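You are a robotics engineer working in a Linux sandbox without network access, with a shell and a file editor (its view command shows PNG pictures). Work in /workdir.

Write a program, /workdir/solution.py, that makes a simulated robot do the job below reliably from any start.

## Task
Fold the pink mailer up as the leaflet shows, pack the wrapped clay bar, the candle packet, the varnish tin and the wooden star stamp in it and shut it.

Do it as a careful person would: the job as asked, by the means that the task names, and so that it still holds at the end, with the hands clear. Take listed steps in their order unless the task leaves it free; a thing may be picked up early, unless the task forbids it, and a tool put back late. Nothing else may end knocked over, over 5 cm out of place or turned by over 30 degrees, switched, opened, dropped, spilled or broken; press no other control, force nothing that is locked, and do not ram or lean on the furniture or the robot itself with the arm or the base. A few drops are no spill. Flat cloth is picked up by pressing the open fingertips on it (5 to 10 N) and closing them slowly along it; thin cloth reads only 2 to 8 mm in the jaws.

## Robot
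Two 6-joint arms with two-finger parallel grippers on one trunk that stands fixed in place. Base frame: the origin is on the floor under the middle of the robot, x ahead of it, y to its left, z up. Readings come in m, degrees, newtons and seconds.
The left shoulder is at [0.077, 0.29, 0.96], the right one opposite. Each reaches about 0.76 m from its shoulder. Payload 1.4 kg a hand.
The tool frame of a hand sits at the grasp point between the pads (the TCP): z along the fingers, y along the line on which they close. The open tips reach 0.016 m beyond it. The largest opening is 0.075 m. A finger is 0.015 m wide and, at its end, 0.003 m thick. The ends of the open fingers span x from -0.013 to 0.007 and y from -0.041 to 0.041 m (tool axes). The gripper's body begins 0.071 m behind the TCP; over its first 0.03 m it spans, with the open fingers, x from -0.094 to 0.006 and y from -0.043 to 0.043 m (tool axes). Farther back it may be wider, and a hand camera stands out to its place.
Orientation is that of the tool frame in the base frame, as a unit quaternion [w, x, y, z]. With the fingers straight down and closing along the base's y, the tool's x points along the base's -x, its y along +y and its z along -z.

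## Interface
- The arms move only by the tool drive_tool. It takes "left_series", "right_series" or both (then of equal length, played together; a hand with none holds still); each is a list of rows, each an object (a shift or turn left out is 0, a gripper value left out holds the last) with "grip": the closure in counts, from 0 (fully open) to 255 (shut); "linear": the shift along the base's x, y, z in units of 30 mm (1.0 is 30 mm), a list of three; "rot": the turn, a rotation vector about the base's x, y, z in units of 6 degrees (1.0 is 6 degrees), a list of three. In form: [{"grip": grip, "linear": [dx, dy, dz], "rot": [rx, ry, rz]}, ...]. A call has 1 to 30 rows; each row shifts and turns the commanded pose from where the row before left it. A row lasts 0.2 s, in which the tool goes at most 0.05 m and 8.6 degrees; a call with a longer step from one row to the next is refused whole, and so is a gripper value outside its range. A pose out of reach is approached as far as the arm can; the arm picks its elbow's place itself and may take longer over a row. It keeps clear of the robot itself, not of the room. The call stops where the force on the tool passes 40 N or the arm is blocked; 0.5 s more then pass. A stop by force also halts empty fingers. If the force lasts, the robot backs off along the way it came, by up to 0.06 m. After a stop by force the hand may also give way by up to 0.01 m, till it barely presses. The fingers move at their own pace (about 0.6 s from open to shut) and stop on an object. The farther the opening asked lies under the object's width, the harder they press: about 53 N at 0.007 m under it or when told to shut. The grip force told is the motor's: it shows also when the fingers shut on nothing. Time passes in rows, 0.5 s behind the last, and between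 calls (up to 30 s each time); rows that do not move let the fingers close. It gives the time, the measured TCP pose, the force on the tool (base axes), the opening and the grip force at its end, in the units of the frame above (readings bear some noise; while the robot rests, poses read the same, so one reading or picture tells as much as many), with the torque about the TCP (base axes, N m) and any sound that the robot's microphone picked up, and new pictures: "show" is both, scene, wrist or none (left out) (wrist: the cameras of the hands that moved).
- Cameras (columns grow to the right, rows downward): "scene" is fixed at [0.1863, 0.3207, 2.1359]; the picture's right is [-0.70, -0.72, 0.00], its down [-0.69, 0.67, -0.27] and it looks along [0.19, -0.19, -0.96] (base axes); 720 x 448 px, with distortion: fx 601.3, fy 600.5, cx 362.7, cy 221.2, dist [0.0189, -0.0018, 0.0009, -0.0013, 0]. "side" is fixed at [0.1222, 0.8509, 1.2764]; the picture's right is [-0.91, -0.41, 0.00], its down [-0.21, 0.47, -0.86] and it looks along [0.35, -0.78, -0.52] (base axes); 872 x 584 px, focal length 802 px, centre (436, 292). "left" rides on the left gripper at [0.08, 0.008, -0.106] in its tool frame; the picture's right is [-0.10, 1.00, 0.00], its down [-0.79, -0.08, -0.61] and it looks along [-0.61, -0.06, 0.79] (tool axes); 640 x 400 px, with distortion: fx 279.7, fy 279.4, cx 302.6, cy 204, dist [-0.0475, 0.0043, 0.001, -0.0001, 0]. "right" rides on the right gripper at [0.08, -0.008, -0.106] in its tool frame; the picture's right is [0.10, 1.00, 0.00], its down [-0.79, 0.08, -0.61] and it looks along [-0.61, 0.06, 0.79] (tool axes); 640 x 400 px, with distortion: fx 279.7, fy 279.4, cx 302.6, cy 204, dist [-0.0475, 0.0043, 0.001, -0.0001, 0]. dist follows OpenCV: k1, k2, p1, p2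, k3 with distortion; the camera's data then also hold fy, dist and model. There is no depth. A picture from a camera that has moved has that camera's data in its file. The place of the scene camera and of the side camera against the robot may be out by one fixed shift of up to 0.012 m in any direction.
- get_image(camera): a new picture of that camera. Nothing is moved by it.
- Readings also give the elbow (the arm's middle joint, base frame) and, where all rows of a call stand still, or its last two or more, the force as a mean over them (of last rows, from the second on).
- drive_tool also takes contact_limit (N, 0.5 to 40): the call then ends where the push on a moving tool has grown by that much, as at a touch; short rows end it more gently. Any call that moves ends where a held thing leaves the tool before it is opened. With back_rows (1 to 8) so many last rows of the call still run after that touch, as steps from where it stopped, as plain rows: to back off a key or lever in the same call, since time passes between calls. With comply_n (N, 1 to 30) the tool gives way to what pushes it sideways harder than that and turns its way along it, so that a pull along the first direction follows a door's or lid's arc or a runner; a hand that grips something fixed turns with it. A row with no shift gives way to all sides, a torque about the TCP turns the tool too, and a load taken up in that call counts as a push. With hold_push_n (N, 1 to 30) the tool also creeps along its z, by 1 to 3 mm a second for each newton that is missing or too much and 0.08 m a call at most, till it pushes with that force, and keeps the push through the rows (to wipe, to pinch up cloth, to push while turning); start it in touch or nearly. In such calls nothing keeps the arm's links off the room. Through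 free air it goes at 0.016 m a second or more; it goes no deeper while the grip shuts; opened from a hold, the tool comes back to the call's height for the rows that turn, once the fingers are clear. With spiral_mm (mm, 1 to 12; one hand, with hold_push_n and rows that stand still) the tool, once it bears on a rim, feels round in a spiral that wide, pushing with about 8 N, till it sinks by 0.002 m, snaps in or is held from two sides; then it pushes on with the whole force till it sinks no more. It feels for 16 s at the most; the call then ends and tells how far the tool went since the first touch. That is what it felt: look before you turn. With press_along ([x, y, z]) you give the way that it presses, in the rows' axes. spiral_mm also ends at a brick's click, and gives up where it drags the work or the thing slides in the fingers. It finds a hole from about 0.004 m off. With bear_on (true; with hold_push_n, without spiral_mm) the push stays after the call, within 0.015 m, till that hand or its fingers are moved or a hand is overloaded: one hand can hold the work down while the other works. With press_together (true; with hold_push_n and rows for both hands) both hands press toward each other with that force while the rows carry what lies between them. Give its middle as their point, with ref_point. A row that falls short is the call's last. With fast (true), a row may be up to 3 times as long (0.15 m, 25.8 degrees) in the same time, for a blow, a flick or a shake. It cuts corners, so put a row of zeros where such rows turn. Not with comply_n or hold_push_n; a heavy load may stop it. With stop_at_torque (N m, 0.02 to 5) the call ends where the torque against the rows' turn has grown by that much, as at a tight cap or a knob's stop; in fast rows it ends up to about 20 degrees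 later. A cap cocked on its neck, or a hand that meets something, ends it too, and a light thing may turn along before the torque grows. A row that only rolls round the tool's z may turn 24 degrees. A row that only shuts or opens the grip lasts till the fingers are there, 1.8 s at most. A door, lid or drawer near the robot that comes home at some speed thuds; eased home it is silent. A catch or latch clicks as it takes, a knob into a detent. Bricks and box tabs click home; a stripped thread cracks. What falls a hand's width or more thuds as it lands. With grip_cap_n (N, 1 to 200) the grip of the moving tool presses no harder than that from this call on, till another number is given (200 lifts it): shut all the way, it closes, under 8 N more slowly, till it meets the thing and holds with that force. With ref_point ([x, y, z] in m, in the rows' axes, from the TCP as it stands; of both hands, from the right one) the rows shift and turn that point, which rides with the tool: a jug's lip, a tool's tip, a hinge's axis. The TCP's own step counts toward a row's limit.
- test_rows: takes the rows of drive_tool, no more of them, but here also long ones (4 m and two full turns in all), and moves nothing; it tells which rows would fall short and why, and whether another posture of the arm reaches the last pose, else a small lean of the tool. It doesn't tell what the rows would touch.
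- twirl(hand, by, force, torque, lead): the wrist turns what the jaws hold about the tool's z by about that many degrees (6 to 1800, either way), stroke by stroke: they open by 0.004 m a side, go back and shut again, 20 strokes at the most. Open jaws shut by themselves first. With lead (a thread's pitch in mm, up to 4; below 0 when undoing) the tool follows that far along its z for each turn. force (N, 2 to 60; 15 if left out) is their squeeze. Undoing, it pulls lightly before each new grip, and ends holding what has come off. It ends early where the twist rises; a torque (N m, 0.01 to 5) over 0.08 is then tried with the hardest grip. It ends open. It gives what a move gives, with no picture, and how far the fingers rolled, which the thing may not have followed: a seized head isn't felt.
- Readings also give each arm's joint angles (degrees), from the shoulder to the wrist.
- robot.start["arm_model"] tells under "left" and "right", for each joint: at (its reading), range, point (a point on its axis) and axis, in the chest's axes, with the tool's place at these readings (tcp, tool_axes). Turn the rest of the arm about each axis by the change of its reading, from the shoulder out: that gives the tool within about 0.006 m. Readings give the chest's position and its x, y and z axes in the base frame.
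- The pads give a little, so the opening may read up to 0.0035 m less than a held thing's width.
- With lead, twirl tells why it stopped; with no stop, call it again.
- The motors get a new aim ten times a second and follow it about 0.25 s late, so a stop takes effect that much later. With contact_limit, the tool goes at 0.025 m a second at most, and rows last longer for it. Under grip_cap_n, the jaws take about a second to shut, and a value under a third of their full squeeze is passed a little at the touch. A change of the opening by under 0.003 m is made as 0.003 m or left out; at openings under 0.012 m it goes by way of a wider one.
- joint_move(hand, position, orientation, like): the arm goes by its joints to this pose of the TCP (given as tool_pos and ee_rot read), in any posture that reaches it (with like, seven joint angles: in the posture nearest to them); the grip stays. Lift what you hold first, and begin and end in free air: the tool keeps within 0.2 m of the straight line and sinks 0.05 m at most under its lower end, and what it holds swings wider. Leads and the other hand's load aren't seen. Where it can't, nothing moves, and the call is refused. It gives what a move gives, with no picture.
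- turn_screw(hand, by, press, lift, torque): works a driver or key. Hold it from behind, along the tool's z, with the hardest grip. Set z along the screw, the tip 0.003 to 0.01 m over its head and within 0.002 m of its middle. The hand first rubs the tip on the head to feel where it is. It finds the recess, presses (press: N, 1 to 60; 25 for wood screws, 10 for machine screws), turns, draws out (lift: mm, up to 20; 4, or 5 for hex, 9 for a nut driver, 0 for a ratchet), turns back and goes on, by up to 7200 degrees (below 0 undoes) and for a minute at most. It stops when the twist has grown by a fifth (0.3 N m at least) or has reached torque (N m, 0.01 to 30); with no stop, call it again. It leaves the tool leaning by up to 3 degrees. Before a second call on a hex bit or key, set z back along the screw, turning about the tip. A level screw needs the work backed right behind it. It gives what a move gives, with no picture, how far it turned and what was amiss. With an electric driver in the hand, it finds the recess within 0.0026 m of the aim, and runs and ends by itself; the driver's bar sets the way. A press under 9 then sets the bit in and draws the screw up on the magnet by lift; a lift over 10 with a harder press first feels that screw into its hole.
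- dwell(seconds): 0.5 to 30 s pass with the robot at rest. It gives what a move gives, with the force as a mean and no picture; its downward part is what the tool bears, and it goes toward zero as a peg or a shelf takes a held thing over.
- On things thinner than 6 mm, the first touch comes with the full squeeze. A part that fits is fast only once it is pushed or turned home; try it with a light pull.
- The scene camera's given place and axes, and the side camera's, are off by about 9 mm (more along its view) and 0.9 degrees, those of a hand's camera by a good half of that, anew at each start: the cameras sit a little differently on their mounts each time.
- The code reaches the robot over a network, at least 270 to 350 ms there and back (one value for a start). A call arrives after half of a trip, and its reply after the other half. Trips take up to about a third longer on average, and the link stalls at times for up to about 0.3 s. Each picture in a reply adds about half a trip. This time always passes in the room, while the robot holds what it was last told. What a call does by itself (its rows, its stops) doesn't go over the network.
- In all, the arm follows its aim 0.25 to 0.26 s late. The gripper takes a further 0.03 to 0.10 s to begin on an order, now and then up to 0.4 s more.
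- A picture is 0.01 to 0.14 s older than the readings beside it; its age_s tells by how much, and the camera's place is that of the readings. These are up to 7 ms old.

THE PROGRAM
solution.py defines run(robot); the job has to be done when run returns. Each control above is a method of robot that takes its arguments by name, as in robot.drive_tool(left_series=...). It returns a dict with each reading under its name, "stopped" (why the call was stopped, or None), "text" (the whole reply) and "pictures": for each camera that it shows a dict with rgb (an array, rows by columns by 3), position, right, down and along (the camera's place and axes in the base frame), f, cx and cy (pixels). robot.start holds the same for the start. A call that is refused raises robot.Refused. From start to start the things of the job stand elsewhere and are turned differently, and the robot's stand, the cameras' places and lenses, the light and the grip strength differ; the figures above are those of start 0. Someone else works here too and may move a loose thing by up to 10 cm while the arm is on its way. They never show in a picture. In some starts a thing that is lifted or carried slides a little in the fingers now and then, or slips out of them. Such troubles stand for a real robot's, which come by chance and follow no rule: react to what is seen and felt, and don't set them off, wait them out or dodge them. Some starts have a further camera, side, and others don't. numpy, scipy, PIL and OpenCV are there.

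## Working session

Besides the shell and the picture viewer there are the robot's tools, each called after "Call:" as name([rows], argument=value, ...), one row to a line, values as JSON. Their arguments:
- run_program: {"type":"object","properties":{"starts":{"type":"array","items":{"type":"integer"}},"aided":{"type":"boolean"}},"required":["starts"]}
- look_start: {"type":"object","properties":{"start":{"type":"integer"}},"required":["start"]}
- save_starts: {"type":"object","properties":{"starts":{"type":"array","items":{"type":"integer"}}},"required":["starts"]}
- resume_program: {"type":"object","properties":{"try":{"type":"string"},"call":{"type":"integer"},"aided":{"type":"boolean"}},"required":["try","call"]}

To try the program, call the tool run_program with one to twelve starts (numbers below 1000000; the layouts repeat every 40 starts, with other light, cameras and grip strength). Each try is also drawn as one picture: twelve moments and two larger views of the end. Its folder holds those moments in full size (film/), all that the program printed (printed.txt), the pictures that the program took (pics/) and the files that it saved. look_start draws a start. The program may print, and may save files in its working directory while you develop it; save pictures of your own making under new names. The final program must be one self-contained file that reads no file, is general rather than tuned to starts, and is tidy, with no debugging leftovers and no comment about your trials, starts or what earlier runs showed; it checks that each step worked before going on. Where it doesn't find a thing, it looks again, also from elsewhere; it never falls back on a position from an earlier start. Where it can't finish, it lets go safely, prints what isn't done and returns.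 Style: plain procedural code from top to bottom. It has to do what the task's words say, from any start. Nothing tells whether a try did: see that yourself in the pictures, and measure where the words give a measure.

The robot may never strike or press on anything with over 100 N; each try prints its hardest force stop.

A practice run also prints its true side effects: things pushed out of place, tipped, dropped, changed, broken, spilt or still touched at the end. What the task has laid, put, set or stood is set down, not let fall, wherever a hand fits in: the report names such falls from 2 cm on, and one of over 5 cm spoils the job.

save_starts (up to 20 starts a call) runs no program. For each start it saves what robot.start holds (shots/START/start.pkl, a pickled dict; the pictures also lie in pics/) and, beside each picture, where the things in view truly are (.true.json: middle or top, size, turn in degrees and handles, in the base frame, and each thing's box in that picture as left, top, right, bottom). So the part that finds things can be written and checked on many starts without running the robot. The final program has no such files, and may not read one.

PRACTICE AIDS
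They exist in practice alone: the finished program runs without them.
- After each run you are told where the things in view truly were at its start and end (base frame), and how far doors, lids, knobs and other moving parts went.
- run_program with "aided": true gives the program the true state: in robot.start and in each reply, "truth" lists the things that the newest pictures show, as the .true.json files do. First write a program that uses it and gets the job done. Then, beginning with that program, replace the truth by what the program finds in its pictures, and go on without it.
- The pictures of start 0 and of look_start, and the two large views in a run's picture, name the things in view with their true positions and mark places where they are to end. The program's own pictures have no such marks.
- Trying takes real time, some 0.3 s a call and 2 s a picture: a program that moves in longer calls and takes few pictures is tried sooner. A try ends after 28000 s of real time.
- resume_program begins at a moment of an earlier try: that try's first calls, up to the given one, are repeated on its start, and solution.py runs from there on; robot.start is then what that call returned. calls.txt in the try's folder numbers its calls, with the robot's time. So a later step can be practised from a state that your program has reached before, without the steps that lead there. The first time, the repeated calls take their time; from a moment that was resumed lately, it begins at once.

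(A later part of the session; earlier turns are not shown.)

```bash
cd /workdir && cat src/e_lid.py src/f_run.py
```

```text
# ---------------------------------------------------------------- the lid

UPRIGHT = 5.0       # the lid's lean while its wings are folded


def lid_lean():
    return fold("back") + fold("lid") - 90


def on_lid(lid, x, way, ahead=0.0):
    """A point so far along the lid from its hinge, and so far ahead of its inner face."""
    radial, onward = ray(along(0, 1, 0), 90 + lid)
    return at(x, 57.5, 60.5) + way * radial + ahead * onward


def by_tuck(lid, tuck, torque=0.0, own=0.0, press=0.0, width=0.0, x=-40.0, reach=20.0, **manner):
    """A waypoint for the jaws on the tuck flap; torque and own are what the lid's crease and its own take."""
    back = along(0, 1, 0)
    radial, onward = ray(back, 90 + lid)
    rod, force = reach * ray(back, 90 + lid + tuck)[0], (torque - own) / 109.5 * onward - press * radial
    return to(on_lid(lid, x, 109.5) + rod, leaning(back, -lid - tuck, 55, along(1, 0, 0)), width,
              np.r_[force, np.cross(force, rod) + own * np.cross(back, UP)], **manner)


def bend_tuck(hand):
    """Pinch the tuck flap on the lid that leans back, bend it well past square and raise the lid with it."""
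    lid, tuck = lid_lean(), fold("tuck")
    if tuck < 35:
        drive(hand, [to(on_lid(lid, -190, 150), by_tuck(lid, 52)["axes"], OPEN, free=True),
                     to(on_lid(lid, -110, 135)), to(on_lid(lid, -40, 130))], step=15)
    else:
        drive(hand, [by_tuck(lid, tuck, width=40, x=-190, reach=32, free=True), by_tuck(lid, tuck, width=40, reach=32)], step=15)
    pinch(hand, "tuck flap", by_tuck(lid - 2, 54, -100, 150) if tuck < 35 else to(width=0))
    if tuck < 60:
        drive(hand, [by_tuck(-40, 90, -110, 210, 6), by_tuck(-42, 123, -140, 290, 6)], step=12, swing=5, rest=1)
        rep('tuck', hand, other(hand), pic='scene')
        drive(hand, by_tuck(-18, 82, 50, 50, 5, reach=28), step=12, swing=5)
    drive(hand, by_tuck(UPRIGHT, 68, 170, 0, 5, reach=34), step=12, swing=5, rest=1)
    rep('lid', hand, other(hand), pic='scene')
    S["folds"].update(lid=90 + UPRIGHT - fold("back"), tuck=68.0)


def leave_tuck(hand):
    tip = tip_now(hand)[0]
    drive(hand, to(), rest=1)
    drive(hand, to(width=30), rest=2)
    drive(hand, [to(tip + along(-70, 0, 0)), to(tip + along(-150, 15, 15), by_tuck(UPRIGHT, 20)["axes"])])


def by_wing(beyond, ahead, width=70.0, push=(0, 0), **manner):
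    """A waypoint for the leading finger's pad, so far beyond the wing's crease and so far ahead of the lid."""
    out, back, lid = along(-1, 0, 0), along(0, 1, 0), lid_lean()
    return to(on_lid(lid, -82 - beyond, 55, ahead - width / 2), leaning(back, -lid, 64, -out), width,
              push[0] * out + push[1] * ray(back, 90 + lid)[1], **manner)


def fold_wing(hand):
    """Push the left wing round with one finger and squeeze it against the lid, which the hand then holds."""
    drive(hand, [by_wing(100, -22, 20, free=True), by_wing(35, -22, 20)])
    more = np.zeros(3)
    for angle, width in ((8, 32), (30, 50), (52, 64), (75, 70), (98, 68), (118, 58), (135, 36)):
        c, s = np.cos(np.radians(angle)), np.sin(np.radians(angle))
        more = strive(hand, by_wing(35 * c + 2 * s, 35 * s - 3 * c - 1, width, crease_torque(angle, 90) / 35 * np.array([-s, c])), more)
        rep('wing', hand)
    drive(hand, by_wing(-21, 3, 0), rest=3)
    rep('crimp', hand, other(hand), pic='scene')
    insist(3 < opening(hand) < 10, "the " + hand + " wing has slipped off the finger")
    drive(hand, to(push=np.r_[-6 * UP, 150 * np.cross(along(0, 1, 0), UP)]), rest=1)
    S["folds"][hand + " wing"] = 100.0


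def leave_wing(hand):
    drive(hand, to())
    drive(hand, [by_wing(-21, 20, 36), by_wing(-6, 36, 56), by_wing(25, 36, 56), by_wing(100, 30, 56)], step=12)


def fold_lid_flaps():
    """The tuck flap comes first, as the folded wings would stop it; one hand always holds the lid for the other."""
    hand, helper = work_with("right")
    hold_at_station(helper, 89)
    inspect(hand)
    bend_tuck(hand)
    follow_hold()
    release(15)
    inspect(helper, "lid")
    work_with(helper)
    fold_wing(helper)
    work_with(hand)
    leave_tuck(hand)
    square_to(helper, along(0, 1, 0), on_lid(lid_lean(), 0, 55, 1.5))
    take_hold(helper)
    rep('left tuck', hand, helper, pic='scene')
    fold_wing(hand)
    leave_wing(hand)
    work_with(helper)
    follow_hold()
    shift_box(S["station"] + [-5, 0, 17], helper)
    rep('shifted', hand, helper, pic='scene')
    leave_wing(helper)
    S["folds"]["lid"] = -4.0
    stand_aside(helper)
    inspect(hand, "lid", "tuck", "left wing", "right wing")
    insist(fold("tuck") > 50 and min(fold("left wing"), fold("right wing")) > 75, "the lid's flaps have not stayed folded")


def prop(hand):
    """Stand one fingertip on the table behind the box, with the other against its back wall."""
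    axes = leaning(along(0, 1, 0), 21, 45, along(1, 0, 0))
    part, foot = CORNER + [0, np.sign(axes[:, 1] @ along(0, 1, 0)) * 35, 0], at(0, 124, 0)
    drive(hand, [touch(foot + along(-130, 10, 70), axes, part=part, width=66, free=True),
                 touch(foot + along(0, 20, 10), axes, part=part, width=66), touch(foot + 6 * UP, axes, part=part, width=66, step=5),
                 touch(foot, axes, -UP, part, 66, step=2.5), touch(foot, axes, -15 * UP, part, 66)], rest=1)
    rep('prop', hand, pic='scene')


def over_corner(lid, tuck, lean, spare=0.0, load=(0, 0)):
    """A waypoint with one fingertip on the tuck flap and the other on the lid, or so far off it."""
    back = along(0, 1, 0)
    onward, (flap, inward) = ray(back, 90 + lid)[1], ray(back, 90 + lid + tuck)
    corner = on_lid(lid, 0, 109.5)
    axes = leaning(back, lean, 36, along(1, 0, 0))
    across = axes[:, 1] * np.sign(axes[:, 1] @ back)
    front = corner + 31 * flap - 2 * inward
    width = min(OPEN, (front - corner + 2 * onward) @ onward / -(across @ onward) + spare)
    return touch(front + across * width / 2, axes, load[0] * onward + load[1] * inward, width=width)


def guide_tuck_in(hand):
    """Bring the lid down with the tuck flap held back, till its end is inside the front wall; then press on the lid alone."""
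    lid = min(lid_lean() + 4, 40)
    start, more = over_corner(lid, fold("tuck"), np.interp(lid, [0, 34], [-8, -2]), 14), np.zeros(3)
    drive(hand, [to(start["tip"] + 45 * UP, start["axes"], start["width"], free=True), dict(start, step=8)])
    for stage in ((20, 80, -4, 12, (0, 1.5)), (34, 90, -2, 8, (0, 3)), (42, 102, -7, 2, (0.5, 4)), (48, 112, -12, 0, (1.5, 5)),
                  (55, 113, -18, 0, (2.5, 5.5)), (62, 113, -25, 0, (3.5, 5.5)), (68, 113, -30, 0, (4, 5.5)), *[(71, 113, -33, 0, (4, 5.5))] * 3):
        if stage[0] > lid:
            more = strive(hand, over_corner(*stage), more) * (stage[0] > 30)
            rep(f'close {stage[:2]} {more}', hand, pic='scene')
        if stage[0] > 70 and astray(hand)[2] < 3:
            break
    tip, axes = tip_now(hand)
    rear = np.sign(axes[:, 1] @ along(0, 1, 0)) * np.array([0, 0.5, 0])
    spot, width = tip + axes @ (CORNER + opening(hand) * rear), opening(hand)
    way = np.linalg.norm((spot - on_lid(0, 0, 0)) @ np.c_[along(0, 1, 0), UP])

    def pressing(lid, lean, wider, force):
        return touch(spot + on_lid(lid, 0, way) - on_lid(71, 0, way), leaning(along(0, 1, 0), lean, 36, along(1, 0, 0)),
                     -force * UP, CORNER + (width + wider) * rear, width + wider)
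    for stage in ((71, -33, 0, 5.5), (71, -27, 4, 5.5), (72, -20, 9, 5.5), (75, -12, 14, 6), (82, -4, 20, 8), (90, 0, 24, 12)):
        drive(hand, pressing(*stage), step=4, swing=4, rest=1)
        rep(f'press {stage}', hand, pic='scene')
    let_go(hand)
    rep('pressed', hand, pic='scene')


def press_lid(hand):
    axes = leaning(along(0, 1, 0), 0, 25, along(1, 0, 0))
    drive(hand, [touch(on_lid(90, 0, 96, -60), axes), touch(on_lid(90, 0, 96, -22), axes),
                 touch(on_lid(90, 0, 96, -2), axes, -4 * UP, step=3), touch(on_lid(90, 0, 96, 0), axes, -14 * UP)], rest=2)
    rep('home', hand, pic='scene')
    let_go(hand)


def shut_lid():
    if fold("lid") < 60:
        work_with("left")
        prop("left")
        work_with("right")
        guide_tuck_in("right")
        press_lid("right")
        let_go("left")
    else:
        work_with("right")
        drive("right", touch(on_lid(90, 0, 96, -80), leaning(along(0, 1, 0), 0, 25, along(1, 0, 0)), free=True))
        press_lid("right")
    S["folds"].update({"lid": 90.0, "tuck": 92.0})
    stand_aside("left")
    inspect("right", "lid")
    insist(lid_lean() > 82, "the lid has not stayed shut")


# ---------------------------------------------------------------- the job

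def get_ready():
    for hand in HANDS:
        anchor(hand)
    stand_aside(*HANDS)
    find_blank()
    views = survey()
    insist(any(find_leaflet(view, S["box"]) for view in views), "the leaflet is not in sight")
    for name in ITEMS:
        look_for(name, views)
    find_table(views, S["box"])
    choose_stations()


def in_the_way(name):
    return S["out of the way"][tuple(cells(S["items"][name])[::-1])] < 36 or not any(grips(name, S["items"][name], True))


def clear_away(name):
    look_for(name)
    if in_the_way(name):
        park(name)


def lay_blank():
    stand_aside(*HANDS)
    inspect(other(S["first"]))
    for _ in range(7):
        if np.abs(change_to(S["sideways"]) / [12, 25, 6]).max() < 1:
            stand_aside(*HANDS)
            survey()
            return
        slide_blank(S["sideways"])
        inspect(other(S["first"]))
    raise Setback("the blank does not slide into place")


def pack(name):
    look_for(name)
    if not is_packed(name):
        if not any(grips(name, S["items"][name], True)):
            park(name)
        hand = next(grips(name, S["items"][name], True))[0]
        stand_aside(other(hand))
        inspect(hand)
        put_in(name)
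        stand_aside(hand)
        look_for(name)
        note('packed', name)
        insist(is_packed(name), "the " + name + " does not lie clear of the walls")


def check_contents():
    for name in ITEMS:
        pack(name)


def persist(step, *arguments):
    """Do a step; after a setback let go, look at the mailer again and try anew."""
    for tries_left in (3, 2, 1, 0):
        try:
            if tries_left < 3 and S["scene"]:
                stand_aside(*HANDS)
                for hand in HANDS:
                    anchor(hand)
                inspect("left", *S["folds"])
            return step(*arguments)
        except Setback as trouble:
            print("Setback:", trouble)
            note('setback', trouble)
            back_off()
            if not tries_left:
                raise


def steps():
    yield "find the mailer and the things", get_ready
    for name in ITEMS:
        yield "move the " + name + " out of the way", clear_away, name
    yield "lay the blank in reach", lay_blank
    yield "raise the front and back walls", raise_long_walls
    sides = other(S.get("first", "left")), S.get("first", "left")
    for side in sides:
        yield "fold the " + side + " ears in", fold_ears, side
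    for side in sides:
        yield "roll and lock the " + side + " wall", lock_side, side
    for name in ITEMS:
        yield "pack the " + name, pack, name
    yield "see that all four things are in", check_contents
    yield "fold the lid's flaps", fold_lid_flaps
    yield "shut the lid", shut_lid


def run(robot):
    set_up_arms(robot)
    to_do = steps()
    for what, *step in to_do:
        try:
            persist(*step)
        except Setback:
            print("Not done:", "; ".join([what] + [later[0] for later in to_do]))
            return
    stand_aside(*HANDS)
    print("The mailer is folded, packed and shut.")
```

```bash
cd /workdir && cat src/b_see.py src/c_survey.py
```

```text
# ---------------------------------------------------------------- cameras

def view_of(name, picture):
    """A picture with its lens, and the best known place and axes of its camera."""
    view = dict(name=name, rgb=picture["rgb"].astype(np.float32), lens=np.array(picture.get("dist", [0.0] * 5)),
                focus=np.array([picture["f"], picture.get("fy", picture["f"])]),
                centre=np.array([picture["cx"], picture["cy"]]))
    if name in HANDS:
        view["q"] = read_joints(name)
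        view["pose"] = camera_pose(S[name], view["q"])
    else:
        view["pose"] = S["scene"] or (
            np.array(picture["position"]) * 1000, square_up(np.c_[picture["right"], picture["down"], picture["along"]]))
    view["hidden"] = hidden_by_arms(view)
    smooth = cv2.GaussianBlur(view["rgb"], (0, 0), 0.7) + 3
    smooth *= table_colour(view, smooth) ** -1 * 128
    red, green, blue = np.moveaxis(smooth, 2, 0)
    view.update(pink=red - green, grey=smooth.mean(2), tint=np.log(np.dstack([red, blue]) / green[..., None]))
    clear = (view["grey"] > 60) & (view["tint"][..., 0] < 0.13) & (view["hidden"] == 0)
    view["pinkness"] = is_pink(view).astype(np.float32) - clear     # 0 on what may hide the mailer
    return view


def hidden_by_arms(view):
    mask = np.zeros(view["rgb"].shape[:2], np.uint8)
    for hand in HANDS:
        for *centre, radius in balls(S[hand], read_joints(hand), S["reply"][hand + "_width"] * 1000) if hand != view["name"] else []:
            ahead = (centre - view["pose"][0]) @ view["pose"][1]
            if ahead[2] > max(40, 0.5 * np.hypot(*ahead[:2])):
                cv2.circle(mask, project(view, centre).astype(int).tolist(), int((radius + 12) * view["focus"][0] / ahead[2]), 1, -1)
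    return mask


def table_colour(view, rgb):
    """The usual colour of the bare table in a picture; all colours are taken relative to it."""
    spots = np.mgrid[300:640:8, -520:520:8, TABLE:TABLE + 1].reshape(3, -1).T
    pixels = project(view, spots)[None]
    colours = sample(rgb, pixels)[0][sample(view["hidden"], pixels, 1)[0] == 0]
    colours = colours[(colours.min(1) > 45) & (colours[:, 0] < 1.3 * colours[:, 1])]
    return np.median(colours, 0) if len(colours) > 30 else np.full(3, 128, np.float32)


def look(name):
    return view_of(name, call("get_image", camera=name)["pictures"][name])


def project(view, points, pose=None):
    place, axes = pose or view["pose"]
    c = (np.asarray(points, float) - place) @ axes
    depth = np.maximum(c[..., 2], 1.0)
    x, y = c[..., 0] / depth, c[..., 1] / depth
    k1, k2, p1, p2 = view["lens"][:4]
    r = np.minimum(x * x + y * y, 4.0)
    k = 1 + k1 * r + k2 * r * r
    return np.stack([x * k + 2 * p1 * x * y + p2 * (r + 2 * x * x),
                     y * k + p1 * (r + 2 * y * y) + 2 * p2 * x * y], -1) * view["focus"] + view["centre"]


def sample(image, pixels, outside=0.0):
    pixels = np.asarray(pixels, np.float32)
    return cv2.remap(image, pixels[..., 0], pixels[..., 1], cv2.INTER_LINEAR, borderValue=(outside,) * 3)


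def fit(errors, x, rounds=3, soft=1.0, plain=0):
    """Least squares that ignores outliers, except among the last `plain` errors; gives x and its covariance."""
    x = np.array(x, float)
    for _ in range(rounds):
        now = errors(x)
        slopes = np.array([errors(x + 0.01 * e) - now for e in np.eye(len(x))]).T / 0.01
        step = np.zeros(len(x))
        for widen in (4, 2, 1, 1):
            weight = 1 / np.sqrt(1 + ((now + slopes @ step) / soft / widen) ** 2)
            weight[len(now) - plain:] = 1
            weighted = slopes * weight[:, None]
            normal = weighted.T @ weighted + 1e-9 * np.eye(len(x))
            step = -np.linalg.solve(normal, weighted.T @ (now * weight))
        x += step
    return x, np.linalg.inv(normal)


# ---------------------------------------------------------------- the mailer in a picture

def along_edges(corners, gap=4.0):
    """Points along the longer sides of a polygon, and the side's direction at each."""
    points, ways = [], []
    for a, b in zip(corners, np.roll(corners, -1, 0)):
        length = np.linalg.norm(b - a)
        if length >= 7:
            count, way = max(1, int((length - 3) / gap)), (b - a) / length
            points += [a + way * (1.5 + (i + 0.5) * (length - 3) / count) for i in range(count)]
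            ways += [way] * count
    return flat(points), flat(ways)


RIMS = {name: along_edges(panel[3]) for name, panel in PANELS.items()}


def rims(poses, eye):
    """Points along the edges of all panels, on the faces that are turned to the eye, and the edges' directions."""
    points, ways = [], []
    for name, (rim, way) in RIMS.items():
        axes, shift = poses[name]
        face = np.clip(8 * axes[:, 2] @ unit(eye - shift - axes @ rim[0]), -1, 1) * CARD / 2
        points.append((rim + face * UP) @ axes.T + shift)
        ways.append(way @ axes.T)
    return np.vstack(points), np.vstack(ways)


def draw(poses, shape, to_pixels):
    """The mailer's silhouette."""
    mask = np.zeros(shape, np.uint8)
    for name, panel in PANELS.items():
        corners = to_pixels(flat(panel[3]) @ poses[name][0].T + poses[name][1]).clip(-4000, 4000)
        cv2.fillPoly(mask, [np.round(corners * 8).astype(np.int32)], 1, shift=3)
    return mask


def silhouette(view, poses, pose=None):
    return draw(poses, view["grey"].shape, lambda points: project(view, points, pose))


def meet_edges(view, poses, pose, reach):
    """For the points of the rims that lie on the silhouette: the nearest step from pink to not pink across it."""
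    points, ways = rims(poses, pose[0])
    pixels = project(view, points, pose)
    way = project(view, points + ways, pose) - pixels
    across = np.c_[way[:, 1], -way[:, 0]] / (np.linalg.norm(way, axis=1)[:, None] + 1e-9)
    ahead = (points - pose[0]) @ pose[1]
    slack = 1.5 + 1.5 * view["focus"][0] / np.maximum(ahead[:, 2], 50)
    cover = sample(silhouette(view, poses, pose), pixels + np.array([-1, 1])[:, None, None] * slack[:, None] * across).astype(int)
    index = np.nonzero((cover[0] != cover[1]) & (np.hypot(ahead[:, 0], ahead[:, 1]) < 1.6 * ahead[:, 2]))[0]
    if len(index) == 0:
        return index, pixels[index], across[index]
    pixels, across = pixels[index], (across * (cover[0] - cover[1])[:, None])[index]
    offsets = np.arange(-reach - 4, reach + 4.01, 0.5)
    line = pixels[:, None] + offsets[None, :, None] * across[:, None]
    pink, grey = sample(view["pink"], line), sample(view["grey"], line)
    drop = pink[:, 6:-10] - pink[:, 10:-6]
    clean = (pink[:, 2:-14] > 18) & (pink[:, 14:-2] < 0.45 * pink[:, 2:-14]) & (grey[:, 16:] > 0.42 * grey[:, :-16])
    offsets = offsets[8:-8]
    score = np.where(clean, drop, 0) * (1 - 0.3 * np.abs(offsets) / reach)
    best, rows = np.clip(score.argmax(1), 1, len(offsets) - 2), np.arange(len(index))
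    a, b, c = drop[rows, best - 1], drop[rows, best], drop[rows, best + 1]
    found = pixels + (offsets[best] + 0.5 * np.clip(0.5 * (a - c) / np.minimum(a - 2 * b + c, -1e-3), -1, 1))[:, None] * across
    good = (score[rows, best] > 7) & ((found > 4) & (found < np.array(view["pink"].shape[::-1]) - 5)).all(1)
    good &= sample(view["hidden"], found[None])[0] == 0
    return index[good], found[good], across[good]


def misses(view, points, met, pose=None):
    index, found, across = met
    return ((project(view, points[index], pose) - found) * across).sum(1)


def fit_camera(view, box, reaches, spread):
    """Turn and shift a camera till the flat blank fits its picture; gives the pose and the edges met, or None."""
    poses, (place, axes), x = panel_poses(box, {}), view["pose"], np.zeros(6)
    points = rims(poses, place)[0]
    for reach in reaches:
        met = meet_edges(view, poses, (place + x[3:], turn(x[:3]) @ axes), reach)
        if len(met[0]) < 30:
            return None

        def errors(x):
            return np.r_[misses(view, points, met, (place + x[3:], turn(x[:3]) @ axes)), x / spread * reach / 2]
        x = fit(errors, x, 1, max(0.4, reach / 6), 6)[0]
    close = np.abs(errors(x)[:-6]) < 1
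    if close.sum() < max(60, 0.7 * len(close)):
        return None
    return (place + x[3:], turn(x[:3]) @ axes), tuple(part[close] for part in met)


def pixel_size(view, box):
    return np.linalg.norm(placed(box, [0, 0, 30]) - view["pose"][0]) / view["focus"][0]


def fit_mailer(views, box, folds, reaches=(20, 13, 8, 5, 3.5)):
    """Move the mailer and its bent creases till its outline fits the pictures; gives both, or None."""
    guess = np.r_[box, list(folds.values())]
    x, spread = guess, np.r_[40, 40, 20, np.full(len(folds), 8.0)]
    sizes = [pixel_size(view, box) for view in views]
    for reach in reaches:
        poses = panel_poses(x[:3], dict(zip(folds, x[3:])))
        met = [meet_edges(view, poses, view["pose"], max(2, round(reach / size))) for view, size in zip(views, sizes)]
        if sum(len(edges[0]) for edges in met) < 40:
            return None

        def errors(x):
            poses = panel_poses(x[:3], dict(zip(folds, x[3:])))
            return np.concatenate([misses(view, rims(poses, view["pose"][0])[0], edges) * size / (0.8 + 0.25 * size)
                                   for view, edges, size in zip(views, met, sizes)] + [4 * (x - guess) / spread])
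        x = fit(errors, x, 1, max(0.8, reach / 6), len(x))[0]
    return (x[:3], dict(zip(folds, x[3:]))) if (np.abs(errors(x)[:-len(x)]) < 2).mean() > 0.6 else None


def from_above(view, image, gap, height, outside=0.0):
    """The table as a map: rows run along x and columns along y."""
    xs, ys = np.arange(-50, 1000, gap), np.arange(-800, 800, gap)
    grid = np.stack(np.meshgrid(xs, ys, [TABLE + height], indexing="ij"), -1)[:, :, 0]
    return sample(image.astype(np.float32), project(view, grid), outside), xs, ys


def is_pink(view):
    red, blue = np.moveaxis(view["tint"], 2, 0)
    return (red > 0.17) & (blue > -0.15 - 0.1 * red) & (blue < 0.75 * red) & (view["grey"] > 35)


def is_table(view):
    return (np.abs(view["tint"]).max(2) < 0.085) & (view["grey"] > 70) & (view["grey"] < 175)


def search_mailer(view, folds, near, turns, gap=6.0):
    """The pose in which the mailer best covers what is pink, among those turned so far from a given one."""
    chart, xs, ys = from_above(view, view["pinkness"], gap, 0)
    half, eye, best = int(330 / gap), view["pose"][0], (-np.inf, None)
    chart = cv2.copyMakeBorder(chart, half, half, half, half, cv2.BORDER_CONSTANT)

    def shadow(points):
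        cast = eye + (points - eye) * (eye[2] - TABLE) / np.maximum(eye[2] - points[:, 2:], 20)
        return (cast[:, :2] - near[:2])[:, ::-1] / gap + half
    for angle in near[2] + np.array(turns):
        shape = draw(panel_poses([*near[:2], angle], folds), (2 * half + 1,) * 2, shadow).astype(np.float32)
        match = cv2.matchTemplate(chart, shape - 0.3 * cv2.dilate(shape, np.ones((7, 7))), cv2.TM_CCORR)
        i, j = np.unravel_index(match.argmax(), match.shape)
        best = max(best, (match[i, j], (xs[i], ys[j], wrap(angle))))
    return np.array(best[1], float)


def disagreement(views, box, folds):
    """The area of table that the mailer would cover in this state, less the pink that it would."""
    poses = panel_poses(box, folds)
    return -np.mean([view["pinkness"][silhouette(view, poses) > 0].sum() * pixel_size(view, box) ** 2 for view in views])


def try_creases(views, box, folds, names):
    """Try each of these creases at all its angles, and keep what fits clearly better than the one expected."""
    for name in names:
        expected = folds.get(name, 0.0)
        angle = min([expected, *range(-66 if name == "lid" else -6, 130, 6)],
                    key=lambda a: disagreement(views, box, {**folds, name: a}) + 3 * abs(a - expected))
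        folds = {**folds, name: angle}
    return folds


# ---------------------------------------------------------------- calibration

FINGER_CORNERS = np.array([[6.3, -39.0, 15.8], [6.3, 39.0, 15.8]])


def find_fingertip(grey, guess):
    """The peak of the dark finger near a pixel."""
    left, top = int(guess[0]) - 40, int(guess[1]) - 45
    patch = cv2.resize(grey[top:top + 95, left:left + 80], None, fx=4, fy=4)
    dark, light = np.percentile(patch, 6), np.percentile(patch, 65)
    count, labels, stats, _ = cv2.connectedComponentsWithStats((patch < (dark + light) / 2).astype(np.uint8))
    if count < 2 or light < 1.5 * dark:
        return None
    finger = 1 + np.argmax(stats[1:, cv2.CC_STAT_AREA])
    peak = stats[finger, cv2.CC_STAT_TOP]
    columns = np.nonzero(labels[peak + 4:peak + 12] == finger)[1]
    if peak < 2 or not 3 < len(columns) / 32 < 12:
        return None
    return np.array([left + (columns.mean() + 0.5) / 4 - 0.5, top + (peak + 1) / 4 - 0.5])


def mounted(arm, cal):
    return arm["mount"][0] + cal[15:18], turn(cal[12:15]) @ arm["mount"][1]


def find_fingertips(hand, views):
    """The open fingertips' pixels; the brightest of several pictures has a clean background."""
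    grey = np.max([view["grey"] for view in views], 0)
    tips = [find_fingertip(grey, guess) for guess in project(views[0], FINGER_CORNERS, S[hand]["mount"])]
    return None if tips[0] is None or tips[1] is None else np.array(tips)


def calibrate(sightings, box):
    """Fit both arms' errors and the flat blank's pose to the edges that the hands' cameras met.

    Sightings from before the blank was last moved count with the pose that it had then."""
    rim = rims(panel_poses((0, 0, 0), {}), [0, 0, 1e5])[0] - TABLE * UP

    def errors(x):
        parts, cals = [], dict(zip(HANDS, (x[:18], x[18:36])))
        for view, met, then in S["sightings"] + sightings:
            pose = camera_pose(S[view["name"]], view["q"], cals[view["name"]])
            parts.append(misses(view, placed(x[36:] if then is None else then, rim), met, pose) * np.sqrt(12 / len(met[0])))
        for hand, (view, pixels) in S["fingertips"].items():
            parts.append((project(view, FINGER_CORNERS, mounted(S[hand], cals[hand])) - pixels).ravel() / 0.4)
        return np.concatenate(parts + [x[:18] / CAL_SPREAD, x[18:36] / CAL_SPREAD])
    x = fit(errors, np.r_[S["left"]["cal"], S["right"]["cal"], box], 2, 2.0, 36 + 4 * len(S["fingertips"]))[0]
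    S["left"]["cal"], S["right"]["cal"] = x[:18], x[18:36]
    return x[36:]


# ---------------------------------------------------------------- looking about

# For the left hand: heading off the arm's own, pitch, roll, and the camera's distance from what it looks at.
SURVEY = [(95, -22, -12, 300), (55, 8, 10, 240), (15, 28, -20, 210), (-10, 15, 22, 200),
          (-30, 40, 0, 200), (-65, 20, 20, 210), (-100, -15, 12, 260)]
OVERVIEWS = [(-15, 5, 0, 330), (-40, 0, 0, 360), (15, -5, 0, 360)]


def stand_aside(*hands):
    for hand in hands:
        travel(hand, to(np.array([260.0, 470.0 * SIDE[hand], 980.0]), attitude(-10 * SIDE[hand], 15)))


def viewpoint(hand, target, heading, pitch, roll, distance):
    """A waypoint from which the hand's camera sees the target, or None."""
    arm, around = S[hand], surroundings(hand)
    axes = attitude(bearing(target - arm["point"][0]) + heading * SIDE[hand], pitch, roll * SIDE[hand])
    tip = target - distance * axes @ arm["mount"][1][:, 2] - axes @ (arm["mount"][0] - TIP)
    tip[2] = max(tip[2], TABLE + 55)
    tip[0] += max(0, 260 - (tip + axes @ (arm["mount"][0] - TIP))[0])
    for inward in (0, 40, 80):
        way = to(tip + inward * unit(np.r_[arm["point"][0][:2] - tip[:2], 0]), axes, OPEN, free=True)
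        if is_free(hand, way, around, 20):
            return way
    return None


def glance(hand, way):
    """Move a hand and take its camera's picture there."""
    drive(hand, way, rest=2, show="wrist")
    learn_friction(hand)
    return view_of(hand, S["reply"]["pictures"][hand]) if hand in S["reply"]["pictures"] else look(hand)


def overviews(hand, target):
    """Pictures of a place from a hand's camera, one after the other, each from elsewhere."""
    for stance in OVERVIEWS:
        way = viewpoint(hand, target, *stance)
        if way is not None:
            yield glance(hand, way)


def blank_in(view):
    """The flat blank's pose by one picture alone, or None."""
    seen = fit_mailer([view], search_mailer(view, {}, np.array([400.0, 0.0, 0.0]), range(-180, 180, 5)), {}, (30, 20, 12, 8, 5))
    return seen and seen[0]


def find_blank():
    """A first rough idea of where the blank lies and the leaflet stands."""
    for view in chained([look("scene")], *(overviews(hand, np.array([450.0, 0.0, TABLE])) for hand in HANDS)):
        S["box"] = blank_in(view)
        if S["box"] is not None:
            return find_leaflet(view, S["box"])
    raise Setback("the mailer is not in sight")


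def survey():
    """Look at the flat blank from many sides, to learn its pose and the errors of the arms and cameras."""
    sightings, views, scenes, box = [], [], [], S["box"]
    before = blank_in(look("scene"))
    for hand in HANDS:
        own = []
        for stance in SURVEY:
            way = viewpoint(hand, placed(box, [0, 40, 0]), *stance)
            if way is None:
                continue
            own.append(glance(hand, way))
            known = sum(view["name"] == hand for view, _, _ in S["sightings"] + sightings)
            spread = np.array([2, 2, 2, 6, 6, 6]) if known > 1 else np.array([5, 5, 5, 20, 20, 20])
            seen = fit_camera(own[-1], box, (30, 20, 12, 6, 3, 3), spread)
            if seen is None and not known:
                guess = search_mailer(own[-1], {}, box, range(-15, 20, 5))
                seen = fit_camera(own[-1], guess, (30, 20, 12, 6, 3, 3), spread)
                box = guess if seen else box
            if seen:
                sightings.append((own[-1], seen[1], None))
                box = calibrate(sightings, box)
        pixels = find_fingertips(hand, own) if own else None
        if pixels is not None:
            S["fingertips"][hand] = (own[0], pixels)
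        scenes.append(look("scene"))
        stand_aside(hand)
        insist(sum(view["name"] == hand for view, _, _ in S["sightings"] + sightings) > 2, "the " + hand + " camera does not find the blank")
        views += own
    S["box"] = box = calibrate(sightings, box)
    scene = look("scene")
    after = blank_in(scene)
    insist(before is None or after is None or np.linalg.norm(after[:2] - before[:2]) < 4, "the blank has been moved")
    S["sightings"] += [(view, met, box) for view, met, _ in sightings]
    for view in views:
        view["pose"] = camera_pose(S[view["name"]], view["q"])
    if after is not None:
        scene["pose"] = (scene["pose"][0] + np.r_[box[:2] - after[:2], 0], scene["pose"][1])
    seen = fit_camera(scene, box, (20, 12, 6, 3, 3), np.array([1.0, 1.0, 1.0, 15, 15, 15]))
    insist(seen, "the scene camera does not find the blank")
    S["scene"] = seen[0]
    note('survey', sightings)
    return [dict(view, pose=S["scene"]) for view in [scene] + scenes] + views


def inspect(hand, *doubtful):
    """Find the mailer's pose and folds anew, with a free hand's camera and the scene camera.

    The doubtful creases may stand at any angle; the others are near where they were."""
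    for view in overviews(hand, placed(S["box"], [0, 30, 40])):
        views = [look("scene"), view]
        box = search_mailer(views[0], S["folds"], S["box"], range(-30, 35, 5))
        if disagreement(views, S["box"], S["folds"]) < disagreement(views, box, S["folds"]) + 1000:
            box = S["box"]
        seen = fit_mailer(views, box, S["folds"], (20, 12))
        folds = try_creases(views, (seen or [box])[0], S["folds"], doubtful)
        seen = fit_mailer(views, (seen or [box])[0], folds)
        seen = note('inspect', views, doubtful, seen)
        if seen:
            S["box"], S["folds"] = seen
            return views
    raise Setback("the mailer is not as it was left")
```

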